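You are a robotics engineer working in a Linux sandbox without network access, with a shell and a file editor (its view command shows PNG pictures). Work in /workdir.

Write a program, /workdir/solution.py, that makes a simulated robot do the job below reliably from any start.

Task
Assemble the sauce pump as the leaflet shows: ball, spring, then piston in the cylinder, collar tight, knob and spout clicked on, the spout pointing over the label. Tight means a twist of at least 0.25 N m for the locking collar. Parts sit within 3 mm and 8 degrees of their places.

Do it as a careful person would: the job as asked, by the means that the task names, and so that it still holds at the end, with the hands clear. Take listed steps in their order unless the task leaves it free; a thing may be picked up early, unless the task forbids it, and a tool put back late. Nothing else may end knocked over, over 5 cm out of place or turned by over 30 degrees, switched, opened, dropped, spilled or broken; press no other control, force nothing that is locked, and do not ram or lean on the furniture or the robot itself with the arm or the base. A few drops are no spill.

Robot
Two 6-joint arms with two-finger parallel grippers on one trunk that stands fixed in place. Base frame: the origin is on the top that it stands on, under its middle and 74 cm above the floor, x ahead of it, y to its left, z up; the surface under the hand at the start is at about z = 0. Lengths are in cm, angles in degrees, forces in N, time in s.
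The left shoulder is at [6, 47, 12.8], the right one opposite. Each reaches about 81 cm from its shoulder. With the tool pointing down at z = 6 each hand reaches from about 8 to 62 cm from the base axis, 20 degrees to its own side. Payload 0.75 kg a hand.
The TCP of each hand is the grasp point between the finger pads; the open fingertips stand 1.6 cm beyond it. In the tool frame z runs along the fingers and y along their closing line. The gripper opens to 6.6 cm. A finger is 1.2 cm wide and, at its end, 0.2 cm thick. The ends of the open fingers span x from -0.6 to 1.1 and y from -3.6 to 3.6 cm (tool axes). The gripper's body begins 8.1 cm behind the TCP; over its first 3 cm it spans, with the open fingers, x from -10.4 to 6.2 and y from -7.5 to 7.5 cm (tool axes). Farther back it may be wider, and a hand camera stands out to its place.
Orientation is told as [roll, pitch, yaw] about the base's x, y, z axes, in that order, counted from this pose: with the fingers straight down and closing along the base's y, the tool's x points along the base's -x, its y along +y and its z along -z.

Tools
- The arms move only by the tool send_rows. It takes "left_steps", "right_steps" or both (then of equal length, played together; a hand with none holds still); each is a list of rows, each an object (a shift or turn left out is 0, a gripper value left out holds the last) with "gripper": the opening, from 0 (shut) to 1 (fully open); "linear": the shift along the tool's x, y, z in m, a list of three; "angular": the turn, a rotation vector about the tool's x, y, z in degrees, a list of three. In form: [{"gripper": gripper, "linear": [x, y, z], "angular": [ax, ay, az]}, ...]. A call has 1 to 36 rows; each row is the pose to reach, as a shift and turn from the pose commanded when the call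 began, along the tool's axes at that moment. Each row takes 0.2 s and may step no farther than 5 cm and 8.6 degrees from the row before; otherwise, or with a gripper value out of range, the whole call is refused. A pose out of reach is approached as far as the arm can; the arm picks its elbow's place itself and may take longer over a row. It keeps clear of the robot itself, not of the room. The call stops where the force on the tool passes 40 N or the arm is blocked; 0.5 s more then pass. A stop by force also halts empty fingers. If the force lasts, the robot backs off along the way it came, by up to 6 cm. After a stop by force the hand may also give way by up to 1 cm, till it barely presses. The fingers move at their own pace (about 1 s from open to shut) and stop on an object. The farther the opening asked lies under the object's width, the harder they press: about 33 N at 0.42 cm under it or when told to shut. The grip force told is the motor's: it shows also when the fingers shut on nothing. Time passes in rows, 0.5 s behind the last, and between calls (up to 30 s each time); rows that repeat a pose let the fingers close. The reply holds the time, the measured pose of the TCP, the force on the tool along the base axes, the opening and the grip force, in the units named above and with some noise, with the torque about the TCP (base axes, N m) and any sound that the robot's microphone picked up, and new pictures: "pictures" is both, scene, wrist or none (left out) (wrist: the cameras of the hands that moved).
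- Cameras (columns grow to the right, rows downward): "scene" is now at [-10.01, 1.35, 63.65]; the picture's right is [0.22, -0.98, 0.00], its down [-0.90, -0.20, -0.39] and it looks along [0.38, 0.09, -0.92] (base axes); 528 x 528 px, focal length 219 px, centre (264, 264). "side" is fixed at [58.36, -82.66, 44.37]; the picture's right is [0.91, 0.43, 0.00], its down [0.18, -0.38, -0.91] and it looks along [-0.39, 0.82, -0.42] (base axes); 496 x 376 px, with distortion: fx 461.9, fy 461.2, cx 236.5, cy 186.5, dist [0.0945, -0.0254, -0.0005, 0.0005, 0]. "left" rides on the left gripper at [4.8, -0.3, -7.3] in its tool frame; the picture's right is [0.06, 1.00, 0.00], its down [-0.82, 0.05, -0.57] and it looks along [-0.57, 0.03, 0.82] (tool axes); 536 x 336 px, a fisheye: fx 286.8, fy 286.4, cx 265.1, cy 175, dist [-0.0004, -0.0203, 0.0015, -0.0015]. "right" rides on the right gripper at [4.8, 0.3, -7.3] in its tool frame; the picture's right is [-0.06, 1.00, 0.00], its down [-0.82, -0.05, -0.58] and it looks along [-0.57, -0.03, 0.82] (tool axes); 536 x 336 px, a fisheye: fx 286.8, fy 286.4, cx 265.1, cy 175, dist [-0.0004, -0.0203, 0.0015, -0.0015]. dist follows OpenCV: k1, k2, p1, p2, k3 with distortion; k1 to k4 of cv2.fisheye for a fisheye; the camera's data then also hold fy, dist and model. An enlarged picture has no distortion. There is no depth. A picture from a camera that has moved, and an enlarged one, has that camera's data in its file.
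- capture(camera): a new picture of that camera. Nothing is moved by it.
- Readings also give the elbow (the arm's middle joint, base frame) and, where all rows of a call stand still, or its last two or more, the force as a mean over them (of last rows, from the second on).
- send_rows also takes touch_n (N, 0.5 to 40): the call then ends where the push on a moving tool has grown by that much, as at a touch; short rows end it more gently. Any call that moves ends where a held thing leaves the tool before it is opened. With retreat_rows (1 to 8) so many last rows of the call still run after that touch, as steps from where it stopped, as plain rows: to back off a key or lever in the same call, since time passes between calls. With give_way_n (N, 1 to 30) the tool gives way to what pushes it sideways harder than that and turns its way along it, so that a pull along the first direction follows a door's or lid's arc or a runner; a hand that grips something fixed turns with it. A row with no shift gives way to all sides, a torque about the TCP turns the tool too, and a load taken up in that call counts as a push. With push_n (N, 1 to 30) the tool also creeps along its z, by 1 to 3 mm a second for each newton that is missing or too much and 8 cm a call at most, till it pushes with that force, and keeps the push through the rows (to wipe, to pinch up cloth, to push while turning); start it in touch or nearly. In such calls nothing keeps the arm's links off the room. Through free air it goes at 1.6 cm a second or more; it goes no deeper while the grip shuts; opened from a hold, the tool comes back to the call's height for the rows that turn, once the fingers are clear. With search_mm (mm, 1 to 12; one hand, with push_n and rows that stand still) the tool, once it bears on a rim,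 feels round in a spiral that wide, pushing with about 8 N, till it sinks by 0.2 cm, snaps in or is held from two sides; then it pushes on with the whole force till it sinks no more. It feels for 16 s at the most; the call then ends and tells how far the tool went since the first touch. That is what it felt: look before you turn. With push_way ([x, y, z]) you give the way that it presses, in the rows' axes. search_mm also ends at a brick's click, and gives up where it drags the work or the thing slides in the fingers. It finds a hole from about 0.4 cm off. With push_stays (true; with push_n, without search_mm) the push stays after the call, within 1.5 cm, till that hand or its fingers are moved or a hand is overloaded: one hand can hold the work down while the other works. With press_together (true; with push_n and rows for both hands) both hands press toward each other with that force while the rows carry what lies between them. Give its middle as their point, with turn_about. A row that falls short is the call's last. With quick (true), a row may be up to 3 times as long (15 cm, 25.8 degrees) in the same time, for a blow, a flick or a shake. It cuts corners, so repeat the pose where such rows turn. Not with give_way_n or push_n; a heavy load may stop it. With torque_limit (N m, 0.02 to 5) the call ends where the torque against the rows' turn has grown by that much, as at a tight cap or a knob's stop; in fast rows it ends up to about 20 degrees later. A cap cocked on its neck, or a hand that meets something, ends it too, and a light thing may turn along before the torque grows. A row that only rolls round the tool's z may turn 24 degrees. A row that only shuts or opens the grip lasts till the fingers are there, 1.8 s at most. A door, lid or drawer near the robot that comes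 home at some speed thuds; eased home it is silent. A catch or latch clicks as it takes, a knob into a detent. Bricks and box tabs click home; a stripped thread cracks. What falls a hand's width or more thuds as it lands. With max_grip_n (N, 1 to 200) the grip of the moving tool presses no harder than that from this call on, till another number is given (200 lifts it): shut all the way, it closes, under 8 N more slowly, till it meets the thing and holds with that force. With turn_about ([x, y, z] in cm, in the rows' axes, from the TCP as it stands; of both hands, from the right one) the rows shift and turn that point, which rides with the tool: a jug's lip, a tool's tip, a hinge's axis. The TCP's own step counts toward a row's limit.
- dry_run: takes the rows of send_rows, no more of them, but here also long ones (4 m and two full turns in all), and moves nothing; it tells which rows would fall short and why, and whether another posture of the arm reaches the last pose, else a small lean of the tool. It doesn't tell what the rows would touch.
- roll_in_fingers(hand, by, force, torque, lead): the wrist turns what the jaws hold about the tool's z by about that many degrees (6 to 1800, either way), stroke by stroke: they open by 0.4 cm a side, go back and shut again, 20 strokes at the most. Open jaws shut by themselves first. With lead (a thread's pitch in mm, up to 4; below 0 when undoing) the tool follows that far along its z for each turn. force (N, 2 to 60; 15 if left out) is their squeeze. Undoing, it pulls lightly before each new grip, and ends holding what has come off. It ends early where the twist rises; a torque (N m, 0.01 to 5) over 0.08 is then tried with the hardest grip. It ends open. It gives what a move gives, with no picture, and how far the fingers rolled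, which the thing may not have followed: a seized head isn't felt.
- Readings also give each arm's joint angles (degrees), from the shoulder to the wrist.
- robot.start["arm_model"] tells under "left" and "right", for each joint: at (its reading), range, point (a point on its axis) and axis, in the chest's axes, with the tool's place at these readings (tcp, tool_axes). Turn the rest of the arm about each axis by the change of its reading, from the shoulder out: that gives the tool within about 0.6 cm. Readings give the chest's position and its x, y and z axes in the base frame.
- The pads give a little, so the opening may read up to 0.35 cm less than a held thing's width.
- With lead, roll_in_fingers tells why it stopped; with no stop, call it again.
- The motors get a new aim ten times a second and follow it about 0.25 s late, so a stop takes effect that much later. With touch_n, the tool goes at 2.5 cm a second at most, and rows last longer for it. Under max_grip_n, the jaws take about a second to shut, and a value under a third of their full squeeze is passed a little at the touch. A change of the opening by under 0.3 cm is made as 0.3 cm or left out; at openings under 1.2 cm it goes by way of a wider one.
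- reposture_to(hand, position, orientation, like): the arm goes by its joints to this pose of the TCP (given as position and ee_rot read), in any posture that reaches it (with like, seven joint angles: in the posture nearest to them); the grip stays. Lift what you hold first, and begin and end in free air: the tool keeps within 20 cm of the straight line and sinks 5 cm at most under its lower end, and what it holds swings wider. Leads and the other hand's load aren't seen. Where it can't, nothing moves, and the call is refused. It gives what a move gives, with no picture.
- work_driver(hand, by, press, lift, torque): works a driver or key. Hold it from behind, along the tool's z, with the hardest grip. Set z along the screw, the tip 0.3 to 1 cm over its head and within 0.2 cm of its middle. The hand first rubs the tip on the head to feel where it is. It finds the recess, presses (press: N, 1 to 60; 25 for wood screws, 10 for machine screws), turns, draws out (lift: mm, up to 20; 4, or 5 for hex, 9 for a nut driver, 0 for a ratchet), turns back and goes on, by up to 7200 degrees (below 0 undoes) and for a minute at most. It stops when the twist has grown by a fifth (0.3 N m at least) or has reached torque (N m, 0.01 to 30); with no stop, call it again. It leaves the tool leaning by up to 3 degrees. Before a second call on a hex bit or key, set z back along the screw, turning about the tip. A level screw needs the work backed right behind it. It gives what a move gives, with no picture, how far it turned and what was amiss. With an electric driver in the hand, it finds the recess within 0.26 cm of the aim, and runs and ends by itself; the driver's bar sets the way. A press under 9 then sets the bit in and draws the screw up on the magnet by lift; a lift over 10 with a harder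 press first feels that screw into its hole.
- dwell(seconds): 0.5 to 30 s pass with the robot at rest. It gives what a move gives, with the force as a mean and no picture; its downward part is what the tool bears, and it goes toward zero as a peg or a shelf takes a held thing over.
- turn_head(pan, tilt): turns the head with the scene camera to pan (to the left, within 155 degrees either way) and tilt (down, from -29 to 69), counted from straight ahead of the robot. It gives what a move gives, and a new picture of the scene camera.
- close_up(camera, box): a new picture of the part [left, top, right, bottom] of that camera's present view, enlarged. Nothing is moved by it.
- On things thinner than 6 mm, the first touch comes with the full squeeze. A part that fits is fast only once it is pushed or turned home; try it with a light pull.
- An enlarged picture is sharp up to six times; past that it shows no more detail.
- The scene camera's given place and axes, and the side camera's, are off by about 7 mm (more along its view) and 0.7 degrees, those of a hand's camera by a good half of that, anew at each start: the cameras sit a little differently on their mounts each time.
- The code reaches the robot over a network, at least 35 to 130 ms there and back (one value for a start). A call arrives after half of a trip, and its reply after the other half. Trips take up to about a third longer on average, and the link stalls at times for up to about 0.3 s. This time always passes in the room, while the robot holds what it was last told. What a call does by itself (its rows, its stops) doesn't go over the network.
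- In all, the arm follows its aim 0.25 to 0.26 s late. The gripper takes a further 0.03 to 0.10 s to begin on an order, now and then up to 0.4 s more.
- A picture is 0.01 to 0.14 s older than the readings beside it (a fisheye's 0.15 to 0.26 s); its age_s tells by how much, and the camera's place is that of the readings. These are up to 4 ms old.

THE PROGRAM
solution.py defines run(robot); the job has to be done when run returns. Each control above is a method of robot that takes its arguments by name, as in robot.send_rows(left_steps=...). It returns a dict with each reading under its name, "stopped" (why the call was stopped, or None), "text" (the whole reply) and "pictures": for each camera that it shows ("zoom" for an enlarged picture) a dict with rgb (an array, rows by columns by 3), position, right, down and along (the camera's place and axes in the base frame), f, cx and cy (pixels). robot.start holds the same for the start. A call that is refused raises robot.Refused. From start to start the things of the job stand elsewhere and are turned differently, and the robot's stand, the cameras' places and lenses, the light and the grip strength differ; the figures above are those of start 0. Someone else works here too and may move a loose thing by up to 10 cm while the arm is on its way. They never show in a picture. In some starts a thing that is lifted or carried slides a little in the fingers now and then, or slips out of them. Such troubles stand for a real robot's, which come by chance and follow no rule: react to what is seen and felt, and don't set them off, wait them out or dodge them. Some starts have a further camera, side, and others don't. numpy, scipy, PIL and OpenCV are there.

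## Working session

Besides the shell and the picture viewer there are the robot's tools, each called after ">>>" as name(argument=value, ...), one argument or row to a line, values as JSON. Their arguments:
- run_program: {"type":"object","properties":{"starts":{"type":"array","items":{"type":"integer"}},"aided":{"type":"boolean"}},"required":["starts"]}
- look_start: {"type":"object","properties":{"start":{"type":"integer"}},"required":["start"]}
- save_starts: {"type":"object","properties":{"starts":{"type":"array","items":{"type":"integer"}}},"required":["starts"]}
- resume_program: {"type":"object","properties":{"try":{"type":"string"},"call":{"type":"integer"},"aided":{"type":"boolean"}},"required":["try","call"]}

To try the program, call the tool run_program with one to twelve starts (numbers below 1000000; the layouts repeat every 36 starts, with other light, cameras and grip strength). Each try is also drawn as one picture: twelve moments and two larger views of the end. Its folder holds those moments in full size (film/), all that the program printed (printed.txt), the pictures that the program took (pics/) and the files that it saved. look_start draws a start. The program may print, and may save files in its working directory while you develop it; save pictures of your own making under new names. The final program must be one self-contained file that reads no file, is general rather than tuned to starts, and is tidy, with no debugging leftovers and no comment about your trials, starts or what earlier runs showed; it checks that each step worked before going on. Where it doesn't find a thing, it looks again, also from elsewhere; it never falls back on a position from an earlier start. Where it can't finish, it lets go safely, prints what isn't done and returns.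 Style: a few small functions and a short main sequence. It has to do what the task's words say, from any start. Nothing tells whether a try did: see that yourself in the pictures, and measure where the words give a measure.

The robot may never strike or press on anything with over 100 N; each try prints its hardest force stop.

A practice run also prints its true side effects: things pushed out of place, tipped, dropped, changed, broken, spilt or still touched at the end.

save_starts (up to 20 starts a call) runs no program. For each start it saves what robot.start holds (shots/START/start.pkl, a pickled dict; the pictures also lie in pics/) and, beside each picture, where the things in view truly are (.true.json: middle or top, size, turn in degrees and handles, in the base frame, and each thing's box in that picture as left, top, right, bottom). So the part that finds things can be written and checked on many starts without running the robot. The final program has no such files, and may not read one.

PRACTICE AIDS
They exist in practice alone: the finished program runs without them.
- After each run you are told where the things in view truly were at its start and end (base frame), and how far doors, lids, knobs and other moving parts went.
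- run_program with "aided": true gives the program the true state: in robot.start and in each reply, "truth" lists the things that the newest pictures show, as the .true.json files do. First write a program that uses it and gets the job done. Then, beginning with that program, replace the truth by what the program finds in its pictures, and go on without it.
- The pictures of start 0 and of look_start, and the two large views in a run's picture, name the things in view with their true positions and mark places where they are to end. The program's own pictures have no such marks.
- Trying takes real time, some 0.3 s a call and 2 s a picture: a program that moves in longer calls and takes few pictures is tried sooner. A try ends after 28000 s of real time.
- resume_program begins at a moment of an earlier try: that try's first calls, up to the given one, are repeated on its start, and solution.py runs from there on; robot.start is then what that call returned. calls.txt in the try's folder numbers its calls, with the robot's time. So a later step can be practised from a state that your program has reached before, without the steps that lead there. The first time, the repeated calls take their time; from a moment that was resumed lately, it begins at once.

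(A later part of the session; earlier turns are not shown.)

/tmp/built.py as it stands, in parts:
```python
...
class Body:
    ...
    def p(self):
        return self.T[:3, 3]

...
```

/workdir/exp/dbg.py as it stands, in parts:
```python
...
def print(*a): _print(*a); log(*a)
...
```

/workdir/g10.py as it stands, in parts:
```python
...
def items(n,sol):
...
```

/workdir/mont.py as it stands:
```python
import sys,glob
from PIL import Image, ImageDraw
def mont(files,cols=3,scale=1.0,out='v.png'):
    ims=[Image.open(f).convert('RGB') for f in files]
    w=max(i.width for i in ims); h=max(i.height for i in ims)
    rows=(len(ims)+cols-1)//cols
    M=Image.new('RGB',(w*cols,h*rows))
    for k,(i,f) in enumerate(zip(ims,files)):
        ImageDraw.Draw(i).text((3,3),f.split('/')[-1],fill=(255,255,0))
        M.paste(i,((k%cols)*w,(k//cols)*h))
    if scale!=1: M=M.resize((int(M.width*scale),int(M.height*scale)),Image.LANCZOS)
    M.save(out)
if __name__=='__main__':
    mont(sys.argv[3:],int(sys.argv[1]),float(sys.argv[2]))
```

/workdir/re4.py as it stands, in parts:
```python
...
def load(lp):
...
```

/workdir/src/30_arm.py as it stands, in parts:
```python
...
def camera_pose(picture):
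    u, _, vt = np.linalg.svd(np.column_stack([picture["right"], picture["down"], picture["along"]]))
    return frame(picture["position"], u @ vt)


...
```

View /workdir/runs/066_start215/film.png

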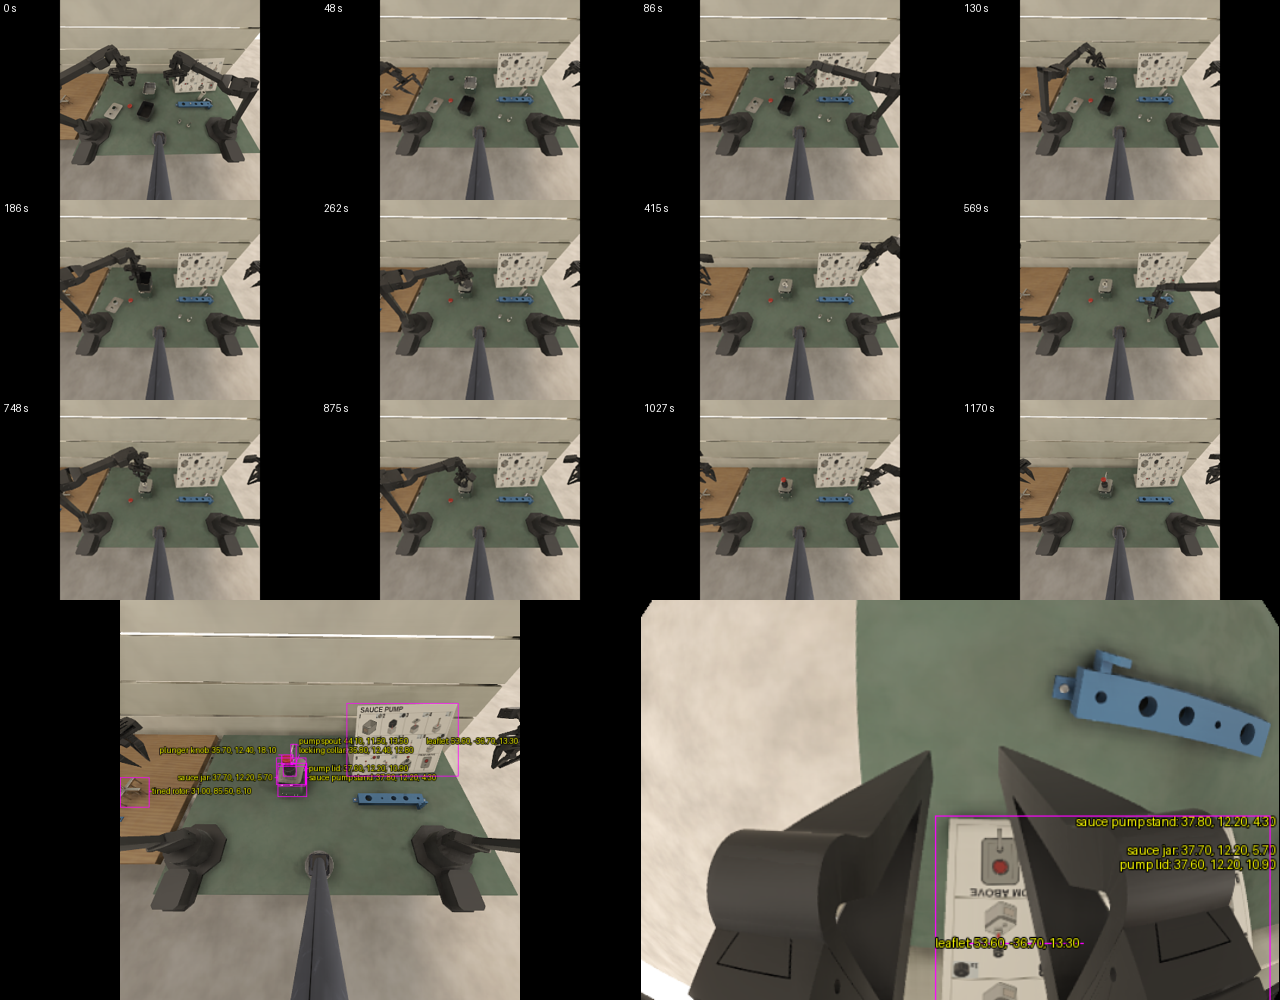

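```bash
cd /workdir; ls runs/066_start215 | head; head -5 runs/066_start215/calls.txt | cut -c1-250; grep -n -i -E "left the tool|thud|snap|pop|crack" runs/066_start215/calls.txt | cut -c1-250 | head; ls runs/066_start213/pics | wc -l
```

```text
calls.txt
film
film.png
pics
printed.txt
solution.py
1 3.4 s send_rows
2 6.7 s send_rows
3 8.7 s send_rows
4 12.1 s send_rows
5 15.4 s send_rows
226
```

```bash
cd /workdir && python3 - <<'EOF'
import glob,json,numpy as np,cv2,os
cyl={213:(34.3,-11.2),221:(22.5,2.7)}
ims=[]
for s,c in cyl.items():
    for f in sorted(glob.glob(f'runs/066_start{s}/pics/*.json')):
        d=json.load(open(f)); p=np.array(d['position'])
        if np.hypot(*(p[:2]-c))<2.5 and 25<p[2]<30 and d['along'][2]<-0.95:
            im=cv2.imread(f[:-5]+'.png'); print(f,p.round(1),im.shape)
            im=cv2.resize(im,(330,330)); cv2.putText(im,f'{s} {os.path.basename(f)[:3]}',(5,18),0,0.6,(0,255,255),2); ims.append(im)
cv2.imwrite('v.png',np.hstack(ims[:6]))
EOF
ls runs/066_start215/pics | grep png | tr '\n' ' ' | cut -c1-1500; ls runs/066_start215/film
```

```text
runs/066_start213/pics/319_zoom.json [ 34.2 -11.1  27.6] (536, 536, 3)
runs/066_start213/pics/362_zoom.json [ 34.2 -11.   27.5] (536, 536, 3)
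runs/066_start213/pics/365_zoom.json [ 33.5 -11.2  27.6] (536, 536, 3)
runs/066_start213/pics/460_zoom.json [34.2 -9.5 29.3] (536, 536, 3)
runs/066_start221/pics/337_zoom.json [23.2  3.  26.6] (536, 536, 3)
runs/066_start221/pics/437_zoom.json [23.2  2.8 29.3] (536, 536, 3)
000_left.png 000_right.png 000_scene.png 000_side.png 011_scene.png 012_zoom.png 013_zoom.png 014_zoom.png 015_zoom.png 016_zoom.png 017_zoom.png 018_zoom.png 019_zoom.png 020_left.png 025_zoom.png 030_zoom.png 034_zoom.png 035_right.png 043_zoom.png 050_zoom.png 052_zoom.png 056_zoom.png 070_zoom.png 079_left.png 082_left.png 096_zoom.png 100_zoom.png 102_left.png 114_left.png 115_zoom.png 123_left.png 124_zoom.png 151_zoom.png 158_left.png 161_left.png 175_left.png 176_zoom.png 183_left.png 184_zoom.png 202_zoom.png 211_zoom.png 214_zoom.png 227_right.png 228_zoom.png 236_zoom.png 237_zoom.png 269_zoom.png 275_zoom.png 278_zoom.png 291_zoom.png 292_zoom.png 298_zoom.png 299_zoom.png 317_zoom.png 328_zoom.png 330_zoom.png 342_zoom.png 343_zoom.png 350_zoom.png 351_zoom.png 379_zoom.png 390_zoom.png 393_zoom.png 413_zoom.png 414_zoom.png 415_zoom.png 416_zoom.png 417_zoom.png 418_zoom.png 419_zoom.png 420_zoom.png 427_zoom.png 430_zoom.png 440_zoom.png 441_zoom.png 449_zoom.png 450_zoom.png 470_zoom.png 481_zoom.png 492_zoom.png 493_zoom.png 494_zoom.png 495_zoom.png 496_zoom.png 497_zoom.png 498_zoom.png 499_zoom.png 506_zoom.png 509_zoom.png 521_zoom.png 522_zoom.png 529_zoom.png 530_zoom.png 556_zoom.png 560_zoom.png 562_zoom.png 636_zoom.png 642_zoom.png 644_zoom.png 658_zoom.png 659_zoom.png 665_zoom.png 666_zoom.png 681_zoom.png 688_zoom.png 690_zoom.png 693_zoom.png 697_zoom.png 701_zoom.png 707_zoom.png 710_zoom.png 722_zoom.png 728_zoom.png 730_zoom.png 748_zoom.png 
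00_0s.png
01_48s.png
02_86s.png
03_130s.png
04_186s.png
05_262s.png
06_415s.png
07_569s.png
08_748s.png
09_875s.png
10_1027s.png
11_1170s.png
```

View /workdir/v.png

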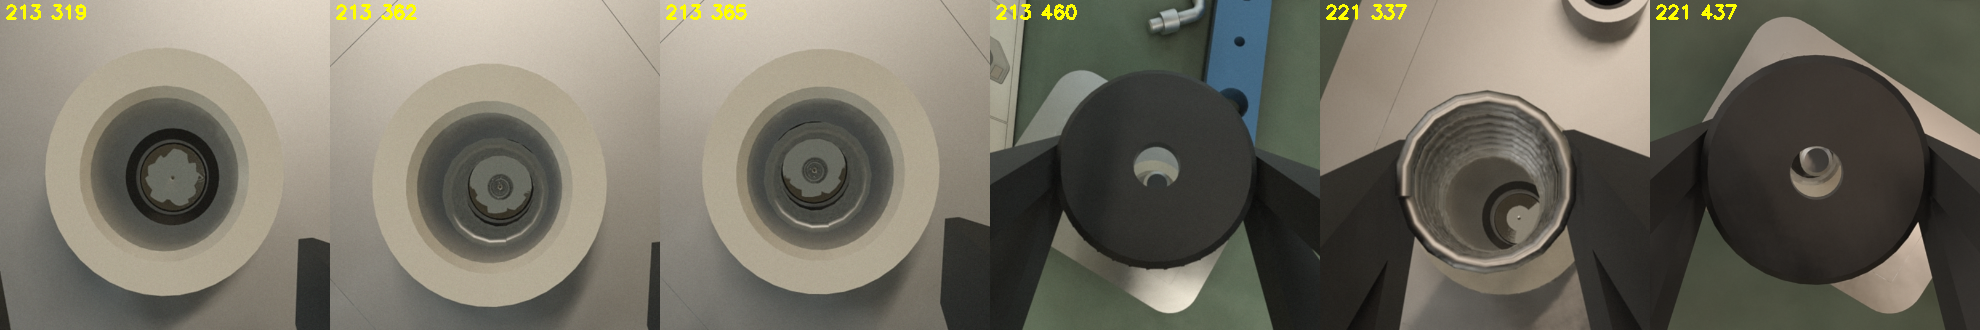

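```bash
cd /workdir && for s in 213 214 218 219 220; do echo $s; ls runs/066_start$s/pics | grep png | sed 's/.png//;s/_zoom/z/' | tr '\n' ' ' | cut -c1-700; echo; done; python3 mont.py 6 0.42 runs/066_start215/pics/{393,427,430,440,481,506}_zoom.png
```

```text
213
000_left 000_right 000_scene 000_side 011_scene 012z 013z 014z 015z 016z 017z 018z 019z 020_left 026z 029z 034z 035_right 046z 050z 054z 058z 063z 075_left 078_left 093_left 094z 102_left 103z 132z 138_left 141_left 155z 156z 157z 158z 159z 160z 161z 162z 169_left 173_left 184_left 185z 191_left 192z 214z 226z 229z 242z 243z 250z 251z 287z 292z 294z 304z 305z 310z 311z 319z 326z 329z 339z 340z 346z 347z 362z 365z 370z 372z 374z 378z 384z 391z 393z 404z 405z 410z 411z 427z 437z 439z 452z 453z 460z 461z 487z 498z 501z 574z 584z 587z 597z 598z 604z 605z 623z 632z 634z 647z 668z 671z 682z 687z 690z 706_right 707z 713z 714z 721z 722z 732z 

214
000_left 000_right 000_scene 000_side 011_scene 012z 013z 014z 015z 016z 017z 018z 019z 020_left 025z 029z 031z 032_right 041z 046z 050z 052z 066z 069_left 082z 089z 092_left 104_left 105z 111_left 112z 141z 146z 148_left 160_left 161z 167_left 168z 180z 183z 196z 197z 198z 199z 200z 201z 202z 203z 208z 211z 218z 220z 231_left 232z 238_left 239z 252z 262z 264z 276z 277z 283z 284z 320z 324z 327z 338z 339z 345z 346z 356z 362z 364z 377z 378z 384z 385z 401z 408z 411z 423z 424z 431z 432z 450z 460z 463z 474z 475z 480z 481z 505z 509z 511z 588z 593z 595z 607z 608z 614z 615z 635z 644z 647z 658z 665z 667z 683z 684z 689z 690z 700z 701z 709z 

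218
000_left 000_right 000_scene 000_side 011_scene 012z 013z 014z 015z 016z 017z 018z 019z 020_left 025z 029z 032z 033_right 043_right 047z 051z 053z 060_right 075z 076z 077z 078z 079z 080z 081z 082z 090z 093z 107z 122z 124z 137z 151_left 154z 165_left 166z 174_left 175z 202z 207_left 210_left 221_left 222z 227_left 228z 245z 255z 257z 268z 269z 277z 278z 312z 316z 320z 330z 331z 338z 339z 350z 353z 360z 362z 376z 377z 381z 382z 397z 400z 405z 408z 418z 419z 425z 426z 446z 456z 459z 470z 471z 476z 477z 503z 515z 518z 601z 612z 614z 627z 628z 634z 635z 671z 672z 673z 674z 675z 676z 677z 678z 684z 685z 693z 694z 712z 719z 722z 726z 730z 734z 739z 742z 754z 760z 763z 781z 782z 788z 789z 798z 799z 

219
000_left 000_right 000_scene 000_side 011_scene 012z 013z 014z 015z 016z 017z 018z 019z 020_left 025z 029z 033z 034_right 043z 047z 051z 057z 065z 067z 081_right 082z 089_right 090z 118z 130_left 132_left 143_left 144z 148_left 149z 166z 178z 181z 194z 195z 202z 203z 235z 239z 241z 253z 254z 260z 261z 269z 275z 277z 287z 288z 294z 295z 313z 317z 319z 330z 331z 337z 338z 355z 366z 368z 380z 381z 387z 388z 418z 430z 433z 519z 529z 532z 546z 547z 553z 554z 574z 583z 586z 599z 620z 631z 632z 633z 634z 635z 636z 637z 638z 644z 647z 649z 653z 662z 674z 676z 688z 696z 698z 714_right 715z 721z 722z 733z 734z 742z 

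220
000_left 000_right 000_scene 000_side 007_scene 008z 009z 010z 011z 012z 013z 014z 015z 016_left 022z 026z 027_right 037z 040_right 044z 049z 056z 063z 066_right 080z 086_right 101z 102z 103z 104z 105z 106z 107z 108z 116z 119_right 130_right 131z 138_right 139z 168z 174_right 177_right 190_right 191z 199_right 200z 213z 219z 222z 234z 235z 241z 242z 279z 284z 286z 295z 296z 302z 303z 310z 315z 319z 329z 330z 337z 338z 353z 358z 361z 372z 373z 378z 379z 398z 404z 407z 421z 422z 430z 431z 454z 459z 461z 539z 546z 549z 563z 564z 570z 571z 589z 596z 599z 612_right 633z 636z 646z 653z 656z 673_right 674z 681z 682z 691z 692z 700z 
```

View /workdir/v.png

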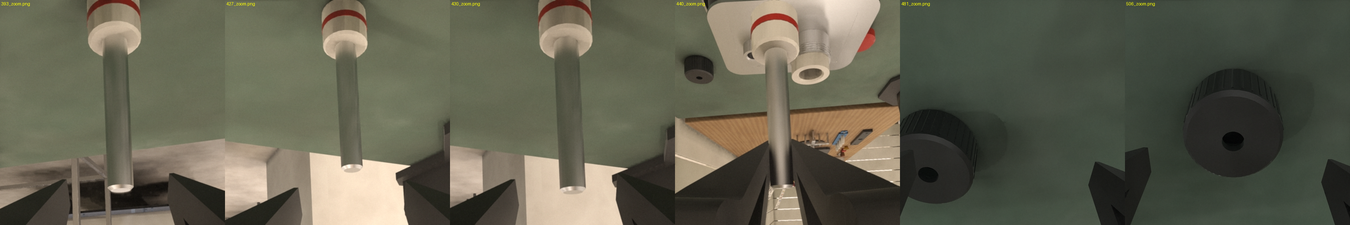

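```bash
cd /workdir && python3 mont.py 6 0.55 runs/066_start214/pics/{167_left,168_zoom,180_zoom,183_zoom,208_zoom,211_zoom}.png runs/066_start218/pics/{614,627,634,635,684,693}_zoom.png; sed -n 596,650p runs/066_start218/calls.txt | tr '\n' ';' | cut -c1-1200
```

```text
596 910.7 s send_rows;597 911.5 s send_rows;598 923.3 s send_rows;599 924.1 s send_rows;600 924.9 s send_rows;601 925.6 s send_rows;602 926.4 s send_rows;603 927.2 s send_rows;604 944.0 s send_rows;605 944.8 s send_rows;606 945.5 s send_rows;607 946.3 s send_rows;608 947.1 s send_rows;609 948.5 s send_rows;610 949.5 s send_rows;611 950.3 s send_rows;612 951.5 s send_rows;613 954.9 s send_rows;614 958.3 s send_rows;615 961.7 s send_rows;616 965.0 s send_rows;617 966.8 s send_rows;618 969.0 s send_rows;619 969.1 s close_up;620 969.2 s close_up;621 969.2 s close_up;622 969.3 s close_up;623 969.4 s close_up;624 969.5 s close_up;625 969.6 s close_up;626 969.6 s close_up;627 975.4 s send_rows;628 978.8 s send_rows;629 982.2 s send_rows;630 985.6 s send_rows;631 987.0 s send_rows;632 987.0 s close_up;633 987.1 s close_up;634 992.0 s send_rows;635 992.8 s send_rows;636 993.5 s send_rows;637 994.3 s send_rows;638 995.1 s send_rows;639 995.9 s send_rows;640 996.0 s close_up;641 996.1 s close_up;642 999.0 s send_rows;643 999.7 s send_rows;644 1000.7 s send_rows;645 1001.5 s send_rows;646 1002.4 s send_rows;647 1003.2 s send_rows;648 1003.9 s send_rows;649 1004.7 s send_rows;650 1005.5 s send_
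```

View /workdir/v.png

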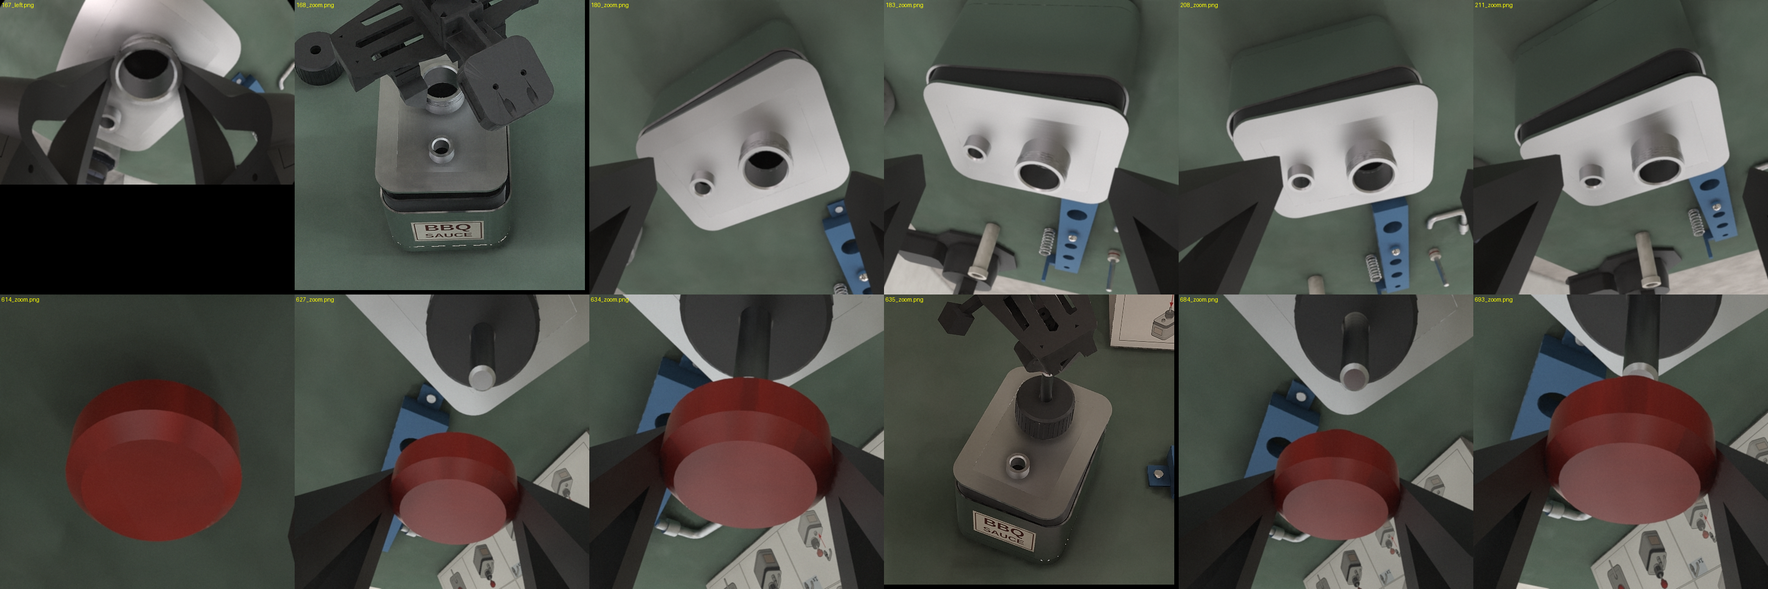

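>>> run_program(
  starts=[224,225,226,227,240,241,242,243,244,245,246,247],
)

```text
start 224: the program ran to its end; ended at 1019 s after 599 calls; force stops 0; side effects: none; picture: runs/067_start224/film.png
truly, at the start (base frame, cm): sauce pump stand middle [18.6, -9.7, 4.3], turned -7.0 degrees; sauce jar middle [29.8, 7.0, 4.3], turned -101.0 degrees; pump lid middle [16.7, 25.2, 1.6], turned -111.0 degrees; pump cylinder middle [49.9, -0.3, 5.4], turned 135.0 degrees; valve ball middle [28.5, -28.0, 2.8], turned -90.0 degrees; pump spring middle [35.0, -42.6, 2.4], turned -121.0 degrees; pump piston middle [45.6, -14.0, 3.9], turned -130.0 degrees; locking collar middle [53.1, 21.5, 1.4], turned -87.0 degrees; plunger knob middle [29.1, 19.4, 1.4], turned -171.0 degrees; pump spout middle [24.5, -43.0, 4.3], turned 178.0 degrees; leaflet middle [51.5, -40.7, 13.3], turned -88.0 degrees
truly, at the end (base frame, cm): sauce pump stand middle [18.6, -9.8, 4.3], turned -7.0 degrees; sauce jar middle [18.6, -9.9, 5.7], turned -7.0 degrees; pump lid middle [18.5, -10.0, 10.9], turned -8.0 degrees; pump cylinder middle [18.7, -8.3, 8.2], turned -175.0 degrees; valve ball middle [18.7, -8.3, 4.0], turned -110.0 degrees; pump spring middle [18.8, -8.2, 7.6], turned -84.0 degrees; pump piston middle [18.7, -8.3, 13.9], turned -180.0 degrees; locking collar middle [18.7, -8.2, 12.8], turned -147.0 degrees; plunger knob middle [18.6, -8.3, 18.1], turned -176.0 degrees; pump spout middle [17.6, -16.5, 13.5], turned -7.0 degrees; leaflet middle [51.5, -40.7, 13.3], turned -88.0 degrees
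The pump is assembled.

start 225: the program ran to its end; ended at 950 s after 600 calls; force stops 0; side effects: none; picture: runs/067_start225/film.png
truly, at the start (base frame, cm): sauce pump stand middle [21.9, -1.1, 4.3], turned 162.0 degrees; sauce jar middle [24.3, 15.5, 4.3], turned -95.0 degrees; pump lid middle [22.9, 34.5, 1.6], turned -7.0 degrees; pump cylinder middle [12.3, -14.3, 5.4], turned 12.0 degrees; valve ball middle [23.5, -23.0, 2.8], turned -90.0 degrees; pump spring middle [19.3, -21.8, 2.4], turned 142.0 degrees; pump piston middle [35.2, -12.8, 3.9], turned -126.0 degrees; locking collar middle [5.0, 18.2, 1.4], turned -94.0 degrees; plunger knob middle [42.1, 38.9, 1.4], turned -118.0 degrees; pump spout middle [33.5, -21.6, 0.9], turned 131.0 degrees; leaflet middle [52.7, -22.0, 13.3], turned -82.0 degrees
truly, at the end (base frame, cm): sauce pump stand middle [21.9, -1.1, 4.3], turned 162.0 degrees; sauce jar middle [21.8, -1.1, 5.7], turned 161.0 degrees; pump lid middle [21.8, -1.1, 10.9], turned 159.0 degrees; pump cylinder middle [21.2, -2.8, 8.2], turned -25.0 degrees; valve ball middle [21.2, -2.8, 4.0], turned -113.0 degrees; pump spring middle [21.2, -2.9, 7.6], turned 132.0 degrees; pump piston middle [21.2, -2.8, 13.9], turned -58.0 degrees; locking collar middle [21.2, -2.8, 12.8], turned -34.0 degrees; plunger knob middle [21.2, -2.8, 18.1], turned 104.0 degrees; pump spout middle [24.0, 5.0, 13.5], turned 161.0 degrees; tined rotor middle [26.0, 90.5, 6.1], turned -90.0 degrees
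The pump is assembled.

start 226: the program ran to its end; ended at 1572 s after 878 calls; force stops 0; side effects: none; picture: runs/067_start226/film.png
truly, at the start (base frame, cm): sauce pump stand middle [17.2, -20.2, 4.3], turned -132.0 degrees; sauce jar middle [12.3, 15.8, 4.3], turned -21.0 degrees; pump lid middle [28.5, 36.2, 1.6], turned -81.0 degrees; pump cylinder middle [37.6, -34.7, 5.4], turned 41.0 degrees; valve ball middle [28.5, -18.0, 2.8], turned -90.0 degrees; pump spring middle [21.9, -7.4, 2.4], turned -56.0 degrees; pump piston middle [34.7, -12.5, 3.9], turned -106.0 degrees; locking collar middle [28.3, 24.7, 1.4], turned -63.0 degrees; plunger knob middle [52.6, 31.3, 1.4], turned 77.0 degrees; pump spout middle [35.5, -7.1, 0.9], turned -100.0 degrees; leaflet middle [58.3, -18.5, 13.3], turned -94.0 degrees
truly, at the end (base frame, cm): sauce pump stand middle [17.4, -25.6, 4.3], turned -134.0 degrees; sauce jar middle [17.5, -25.6, 5.7], turned 44.0 degrees; pump lid middle [17.5, -25.6, 10.9], turned -137.0 degrees; pump cylinder middle [18.7, -27.0, 8.2], turned 79.0 degrees; valve ball middle [18.7, -27.0, 4.0], turned -63.0 degrees; pump spring middle [18.6, -27.0, 7.6], turned -8.0 degrees; pump piston middle [18.8, -27.0, 13.9], turned -93.0 degrees; locking collar middle [18.7, -27.0, 12.8], turned -15.0 degrees; plunger knob middle [18.8, -27.0, 18.1], turned 3.0 degrees; pump spout middle [13.0, -20.9, 13.5], turned -135.0 degrees; tined rotor middle [31.0, 95.5, 6.1], turned -90.0 degrees
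Trouble: the collar does not go in.
Trouble: the collar does not go in.
Trouble: the collar does not go in.
The pump is assembled.

start 227: the program ran to its end; ended at 1044 s after 641 calls; force stops 0; side effects: none; picture: runs/067_start227/film.png
truly, at the start (base frame, cm): sauce pump stand middle [29.5, -6.6, 4.3], turned -88.0 degrees; sauce jar middle [22.5, 10.2, 4.3], turned 50.0 degrees; pump lid middle [10.7, 29.7, 1.6], turned 134.0 degrees; pump cylinder middle [41.7, -16.1, 5.4], turned 21.0 degrees; valve ball middle [28.5, -28.0, 2.8], turned -90.0 degrees; pump spring middle [18.6, -35.5, 2.4], turned -9.0 degrees; pump piston middle [11.5, -12.3, 3.9], turned -60.0 degrees; locking collar middle [35.4, 41.8, 1.4], turned 71.0 degrees; plunger knob middle [43.3, 18.6, 1.4], turned 146.0 degrees; pump spout middle [35.5, -29.8, 0.9], turned -113.0 degrees; leaflet middle [57.7, -27.3, 13.3], turned -92.0 degrees
truly, at the end (base frame, cm): sauce pump stand middle [29.5, -6.6, 4.3], turned -88.0 degrees; sauce jar middle [29.6, -6.6, 5.7], turned -90.0 degrees; pump lid middle [29.6, -6.6, 10.9], turned -91.0 degrees; pump cylinder middle [31.4, -6.6, 8.2], turned -11.0 degrees; valve ball middle [31.4, -6.6, 4.0], turned -58.0 degrees; pump spring middle [31.5, -6.6, 7.6], turned -55.0 degrees; pump piston middle [31.4, -6.6, 13.9], turned -149.0 degrees; locking collar middle [31.4, -6.6, 12.8], turned 72.0 degrees; plunger knob middle [31.3, -6.6, 18.1], turned 71.0 degrees; pump spout middle [23.1, -6.4, 13.5], turned -91.0 degrees; tined rotor middle [31.0, 85.5, 6.1], turned -90.0 degrees
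The pump is assembled.

start 240: the program ran to its end; ended at 1016 s after 609 calls; force stops 0; side effects: none; picture: runs/067_start240/film.png
truly, at the start (base frame, cm): sauce pump stand middle [19.6, -3.2, 4.3], turned 131.0 degrees; sauce jar middle [36.2, 16.2, 4.3], turned -102.0 degrees; pump lid middle [29.6, 33.5, 1.6], turned -63.0 degrees; pump cylinder middle [35.1, -5.9, 5.4], turned 159.0 degrees; valve ball middle [28.5, -23.0, 2.8], turned -90.0 degrees; pump spring middle [19.0, -17.9, 2.4], turned -116.0 degrees; pump piston middle [37.8, -35.2, 3.9], turned 108.0 degrees; locking collar middle [13.0, 18.5, 1.4], turned -75.0 degrees; plunger knob middle [32.4, 46.1, 1.4], turned -174.0 degrees; pump spout middle [37.1, -24.0, 0.9], turned 101.0 degrees; leaflet middle [56.5, -28.0, 13.3], turned -96.0 degrees
truly, at the end (base frame, cm): sauce pump stand middle [18.8, -2.8, 4.3], turned 125.0 degrees; sauce jar middle [18.8, -2.8, 5.7], turned 123.0 degrees; pump lid middle [18.8, -2.8, 10.9], turned 122.0 degrees; pump cylinder middle [17.4, -3.7, 8.2], turned -135.0 degrees; valve ball middle [17.4, -3.7, 4.0], turned 4.0 degrees; pump spring middle [17.4, -3.6, 7.6], turned -69.0 degrees; pump piston middle [17.4, -3.7, 13.9], turned -130.0 degrees; locking collar middle [17.3, -3.7, 12.8], turned -85.0 degrees; plunger knob middle [17.3, -3.7, 18.1], turned 132.0 degrees; pump spout middle [24.3, 0.8, 13.5], turned 124.0 degrees; tined rotor middle [31.0, 90.5, 6.1], turned -90.0 degrees; leaflet middle [56.5, -28.0, 13.3], turned -96.0 degrees
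The pump is assembled.

start 241: the program ran to its end; ended at 941 s after 613 calls; force stops 0; side effects: none; picture: runs/067_start241/film.png
truly, at the start (base frame, cm): sauce pump stand middle [22.5, 8.2, 4.3], turned -125.0 degrees; sauce jar middle [41.6, 13.2, 4.3], turned -98.0 degrees; pump lid middle [44.0, 32.2, 1.6], turned -60.0 degrees; pump cylinder middle [22.5, -33.7, 5.4], turned 166.0 degrees; valve ball middle [28.5, -18.0, 2.8], turned -90.0 degrees; pump spring middle [46.0, -3.7, 2.4], turned 164.0 degrees; pump piston middle [36.9, -16.9, 3.9], turned 58.0 degrees; locking collar middle [27.2, 46.8, 1.4], turned 167.0 degrees; plunger knob middle [24.4, 38.9, 1.4], turned 63.0 degrees; pump spout middle [37.3, -28.8, 0.9], turned -90.0 degrees; leaflet middle [60.8, -19.1, 13.3], turned -89.0 degrees
truly, at the end (base frame, cm): sauce pump stand middle [22.5, 8.2, 4.3], turned -125.0 degrees; sauce jar middle [22.4, 8.2, 5.7], turned -127.0 degrees; pump lid middle [22.4, 8.2, 10.9], turned -128.0 degrees; pump cylinder middle [23.9, 7.1, 8.2], turned 165.0 degrees; valve ball middle [23.9, 7.1, 4.0], turned -64.0 degrees; pump spring middle [24.0, 7.1, 7.6], turned -150.0 degrees; pump piston middle [23.9, 7.0, 13.9], turned 140.0 degrees; locking collar middle [23.8, 7.1, 12.8], turned 58.0 degrees; plunger knob middle [23.8, 7.1, 18.1], turned 41.0 degrees; pump spout middle [17.3, 12.2, 13.5], turned -128.0 degrees; tined rotor middle [31.0, 95.5, 6.1], turned -90.0 degrees
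Trouble: the knob is not where it was.
The pump is assembled.

start 242: the program ran to its end; ended at 1250 s after 746 calls; force stops 0; side effects: none; picture: runs/067_start242/film.png
truly, at the start (base frame, cm): sauce pump stand middle [27.1, 12.3, 4.3], turned -92.0 degrees; sauce jar middle [39.0, -5.2, 4.3], turned -180.0 degrees; pump lid middle [10.5, 29.4, 1.6], turned -96.0 degrees; pump cylinder middle [8.8, -23.8, 5.4], turned -134.0 degrees; valve ball middle [28.5, -18.0, 2.8], turned -90.0 degrees; pump spring middle [39.5, 10.5, 2.4], turned -41.0 degrees; pump piston middle [34.2, -34.5, 3.9], turned 157.0 degrees; locking collar middle [31.8, 39.1, 1.4], turned -85.0 degrees; plunger knob middle [21.5, 44.8, 1.4], turned 166.0 degrees; pump spout middle [10.7, -30.6, 0.9], turned 45.0 degrees; leaflet middle [59.1, -19.6, 13.3], turned -83.0 degrees
truly, at the end (base frame, cm): sauce pump stand middle [27.1, 12.3, 4.3], turned -92.0 degrees; sauce jar middle [27.1, 12.1, 5.7], turned -92.0 degrees; pump lid middle [27.0, 12.0, 10.9], turned -92.0 degrees; pump cylinder middle [28.9, 11.9, 8.2], turned 151.0 degrees; valve ball middle [28.9, 11.9, 4.0], turned -107.0 degrees; pump spring middle [28.8, 11.8, 7.6], turned 63.0 degrees; pump piston middle [28.9, 11.9, 13.9], turned 12.0 degrees; locking collar middle [28.8, 11.9, 12.8], turned -101.0 degrees; plunger knob middle [29.0, 12.0, 18.1], turned -164.0 degrees; pump spout middle [20.5, 12.3, 13.5], turned -94.0 degrees; tined rotor middle [31.0, 95.5, 6.1], turned -90.0 degrees
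Trouble: the right arm was stopped: stopped in row 4 (right hand): the held thing left the tool; the commanded pose is now the measured one.
Trouble: the collar is not where it was.
Trouble: the right arm was stopped: stopped in row 3 (right hand): the held thing left the tool; the commanded pose is now the measured one.
The pump is assembled.

start 243: the program ran to its end; ended at 1083 s after 640 calls; force stops 0; side effects: none; picture: runs/067_start243/film.png
truly, at the start (base frame, cm): sauce pump stand middle [19.0, 25.8, 4.3], turned -94.0 degrees; sauce jar middle [36.4, 20.0, 4.3], turned 10.0 degrees; pump lid middle [47.3, 48.6, 1.6], turned -118.0 degrees; pump cylinder middle [25.4, 1.0, 5.4], turned -111.0 degrees; valve ball middle [28.5, -18.0, 2.8], turned -90.0 degrees; pump spring middle [39.3, -2.3, 2.4], turned 50.0 degrees; pump piston middle [29.1, -44.6, 3.9], turned -114.0 degrees; locking collar middle [28.6, 43.9, 1.4], turned -82.0 degrees; plunger knob middle [15.7, 9.3, 1.4], turned -44.0 degrees; pump spout middle [18.3, -14.9, 0.9], turned 35.0 degrees; leaflet middle [56.8, -17.4, 13.3], turned -83.0 degrees
truly, at the end (base frame, cm): sauce pump stand middle [20.8, 19.1, 4.3], turned -95.0 degrees; sauce jar middle [20.9, 19.1, 5.7], turned 83.0 degrees; pump lid middle [20.8, 19.1, 10.9], turned -98.0 degrees; pump cylinder middle [22.6, 18.8, 8.2], turned -92.0 degrees; pump spring middle [22.6, 18.8, 7.6], turned 33.0 degrees; pump piston middle [22.6, 18.9, 13.9], turned -120.0 degrees; locking collar middle [22.6, 18.8, 12.8], turned -116.0 degrees; plunger knob middle [22.6, 18.9, 18.1], turned 41.0 degrees; pump spout middle [14.4, 20.0, 13.5], turned -97.0 degrees; tined rotor middle [31.0,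 95.5, 6.1], turned -90.0 degrees
The pump is assembled.

start 244: the program ran to its end; ended at 1007 s after 601 calls; force stops 0; side effects: none; picture: runs/067_start244/film.png
truly, at the start (base frame, cm): sauce pump stand middle [34.8, 10.6, 4.3], turned 118.0 degrees; sauce jar middle [23.9, 55.1, 4.3], turned 112.0 degrees; pump lid middle [23.3, 34.6, 1.6], turned -98.0 degrees; pump cylinder middle [36.8, -30.8, 5.4], turned 119.0 degrees; valve ball middle [28.5, -18.0, 2.8], turned -90.0 degrees; pump spring middle [35.9, -8.3, 2.4], turned -118.0 degrees; pump piston middle [10.7, -14.6, 3.9], turned -141.0 degrees; locking collar middle [36.6, 34.1, 1.4], turned 138.0 degrees; plunger knob middle [48.7, 43.1, 1.4], turned -124.0 degrees; pump spout middle [29.8, -42.8, 0.9], turned 168.0 degrees; leaflet middle [55.7, -22.4, 13.3], turned -75.0 degrees
truly, at the end (base frame, cm): sauce pump stand middle [34.8, 10.6, 4.3], turned 117.0 degrees; sauce jar middle [34.8, 10.6, 5.7], turned 116.0 degrees; pump lid middle [34.8, 10.6, 10.9], turned 114.0 degrees; pump cylinder middle [33.2, 10.0, 8.2], turned -156.0 degrees; valve ball middle [33.2, 10.0, 4.0], turned -55.0 degrees; pump spring middle [33.1, 10.0, 7.6], turned -133.0 degrees; pump piston middle [33.1, 9.9, 13.9], turned 150.0 degrees; locking collar middle [33.1, 9.9, 12.8], turned 139.0 degrees; plunger knob middle [33.2, 9.8, 18.1], turned -172.0 degrees; pump spout middle [40.7, 13.4, 13.5], turned 116.0 degrees; tined rotor middle [31.0, 95.5, 6.1], turned -90.0 degrees
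The pump is assembled.

start 245: the program ran to its end; ended at 1074 s after 654 calls; force stops 0; side effects: none; picture: runs/067_start245/film.png
truly, at the start (base frame, cm): sauce pump stand middle [24.2, -0.1, 4.3], turned 92.0 degrees; sauce jar middle [25.3, 12.4, 4.3], turned -93.0 degrees; pump lid middle [15.6, 27.0, 1.6], turned -90.0 degrees; pump cylinder middle [5.6, -19.0, 5.4], turned -137.0 degrees; valve ball middle [23.5, -23.0, 2.8], turned -90.0 degrees; pump spring middle [32.7, -16.9, 2.4], turned 180.0 degrees; pump piston middle [11.2, 1.7, 3.9], turned -39.0 degrees; locking collar middle [36.0, 30.5, 1.4], turned 99.0 degrees; plunger knob middle [1.8, 30.6, 1.4], turned 148.0 degrees; pump spout middle [1.0, -13.0, 0.9], turned 73.0 degrees; leaflet middle [49.1, -27.5, 13.3], turned -85.0 degrees
truly, at the end (base frame, cm): sauce pump stand middle [23.0, -2.3, 4.3], turned 91.0 degrees; sauce jar middle [23.0, -2.4, 5.7], turned -90.0 degrees; pump lid middle [23.1, -2.4, 10.9], turned 89.0 degrees; pump cylinder middle [21.2, -2.4, 8.2], turned 163.0 degrees; valve ball middle [21.2, -2.4, 4.0], turned 82.0 degrees; pump spring middle [21.2, -2.5, 7.6], turned -78.0 degrees; pump piston middle [21.3, -2.4, 13.9], turned -129.0 degrees; locking collar middle [21.3, -2.4, 12.8], turned -49.0 degrees; plunger knob middle [21.3, -2.4, 18.1], turned -136.0 degrees; pump spout middle [29.6, -2.5, 13.5], turned 90.0 degrees; leaflet middle [49.1, -27.5, 13.3], turned -85.0 degrees
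The pump is assembled.

start 246: the program ran to its end; ended at 1135 s after 688 calls; force stops 0; side effects: none; picture: runs/067_start246/film.png
truly, at the start (base frame, cm): sauce pump stand middle [24.5, -2.0, 4.3], turned -137.0 degrees; sauce jar middle [34.0, 21.8, 4.3], turned -21.0 degrees; pump lid middle [51.2, 22.2, 1.6], turned -175.0 degrees; pump cylinder middle [45.6, 5.7, 5.4], turned -69.0 degrees; valve ball middle [28.5, -28.0, 2.8], turned -90.0 degrees; pump spring middle [34.6, -50.4, 2.4], turned 176.0 degrees; pump piston middle [34.0, -15.7, 3.9], turned 164.0 degrees; locking collar middle [11.6, 20.0, 1.4], turned 72.0 degrees; plunger knob middle [20.2, 43.3, 1.4], turned -40.0 degrees; pump spout middle [33.6, -37.5, 0.9], turned 20.0 degrees; leaflet middle [55.4, -31.3, 13.3], turned -95.0 degrees
truly, at the end (base frame, cm): sauce pump stand middle [24.5, -2.0, 4.3], turned -137.0 degrees; sauce jar middle [24.4, -2.0, 5.7], turned 41.0 degrees; pump lid middle [24.4, -2.0, 10.9], turned -140.0 degrees; pump cylinder middle [25.6, -3.4, 8.2], turned -102.0 degrees; valve ball middle [25.6, -3.4, 4.0], turned -65.0 degrees; pump spring middle [25.6, -3.4, 7.6], turned -102.0 degrees; pump piston middle [25.6, -3.4, 13.9], turned -170.0 degrees; locking collar middle [25.6, -3.4, 12.8], turned 126.0 degrees; plunger knob middle [25.6, -3.3, 18.1], turned 23.0 degrees; pump spout middle [20.2, 2.9, 13.5], turned -139.0 degrees; tined rotor middle [31.0, 85.5, 6.1], turned -90.0 degrees; leaflet middle [55.4, -31.3, 13.3], turned -95.0 degrees
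Trouble: the left arm was stopped: stopped in row 1 (left hand): the held thing left the tool; the commanded pose is now the measured one.
Trouble: the knob or the piston is not to be seen.
The pump is assembled.

start 247: the program ran to its end; ended at 1085 s after 645 calls; force stops 0; side effects: none; picture: runs/067_start247/film.png
truly, at the start (base frame, cm): sauce pump stand middle [16.6, -6.6, 4.3], turned 108.0 degrees; sauce jar middle [24.6, 13.0, 4.3], turned 127.0 degrees; pump lid middle [19.7, 33.3, 1.6], turned -159.0 degrees; pump cylinder middle [26.5, -53.4, 5.4], turned 1.0 degrees; valve ball middle [28.5, -28.0, 2.8], turned -90.0 degrees; pump spring middle [37.9, -25.0, 2.4], turned 12.0 degrees; pump piston middle [21.3, -21.4, 3.9], turned -93.0 degrees; locking collar middle [55.2, 16.0, 1.4], turned -24.0 degrees; plunger knob middle [46.9, 37.2, 1.4], turned -114.0 degrees; pump spout middle [36.8, -40.2, 0.9], turned -56.0 degrees; leaflet middle [55.7, -20.0, 13.3], turned -83.0 degrees
truly, at the end (base frame, cm): sauce pump stand middle [22.5, -5.5, 4.3], turned 112.0 degrees; sauce jar middle [22.6, -5.5, 5.7], turned 110.0 degrees; pump lid middle [22.6, -5.5, 10.9], turned 108.0 degrees; pump cylinder middle [20.9, -6.0, 8.2], turned 168.0 degrees; valve ball middle [20.9, -6.0, 4.0], turned -109.0 degrees; pump spring middle [21.0, -6.0, 7.6], turned 32.0 degrees; pump piston middle [20.9, -6.1, 13.9], turned -47.0 degrees; locking collar middle [20.9, -6.1, 12.8], turned -106.0 degrees; plunger knob middle [20.8, -6.1, 18.1], turned 115.0 degrees; pump spout middle [28.8, -3.4, 13.5], turned 110.0 degrees; tined rotor middle [31.0, 85.5, 6.1], turned -90.0 degrees
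The pump is assembled.
```

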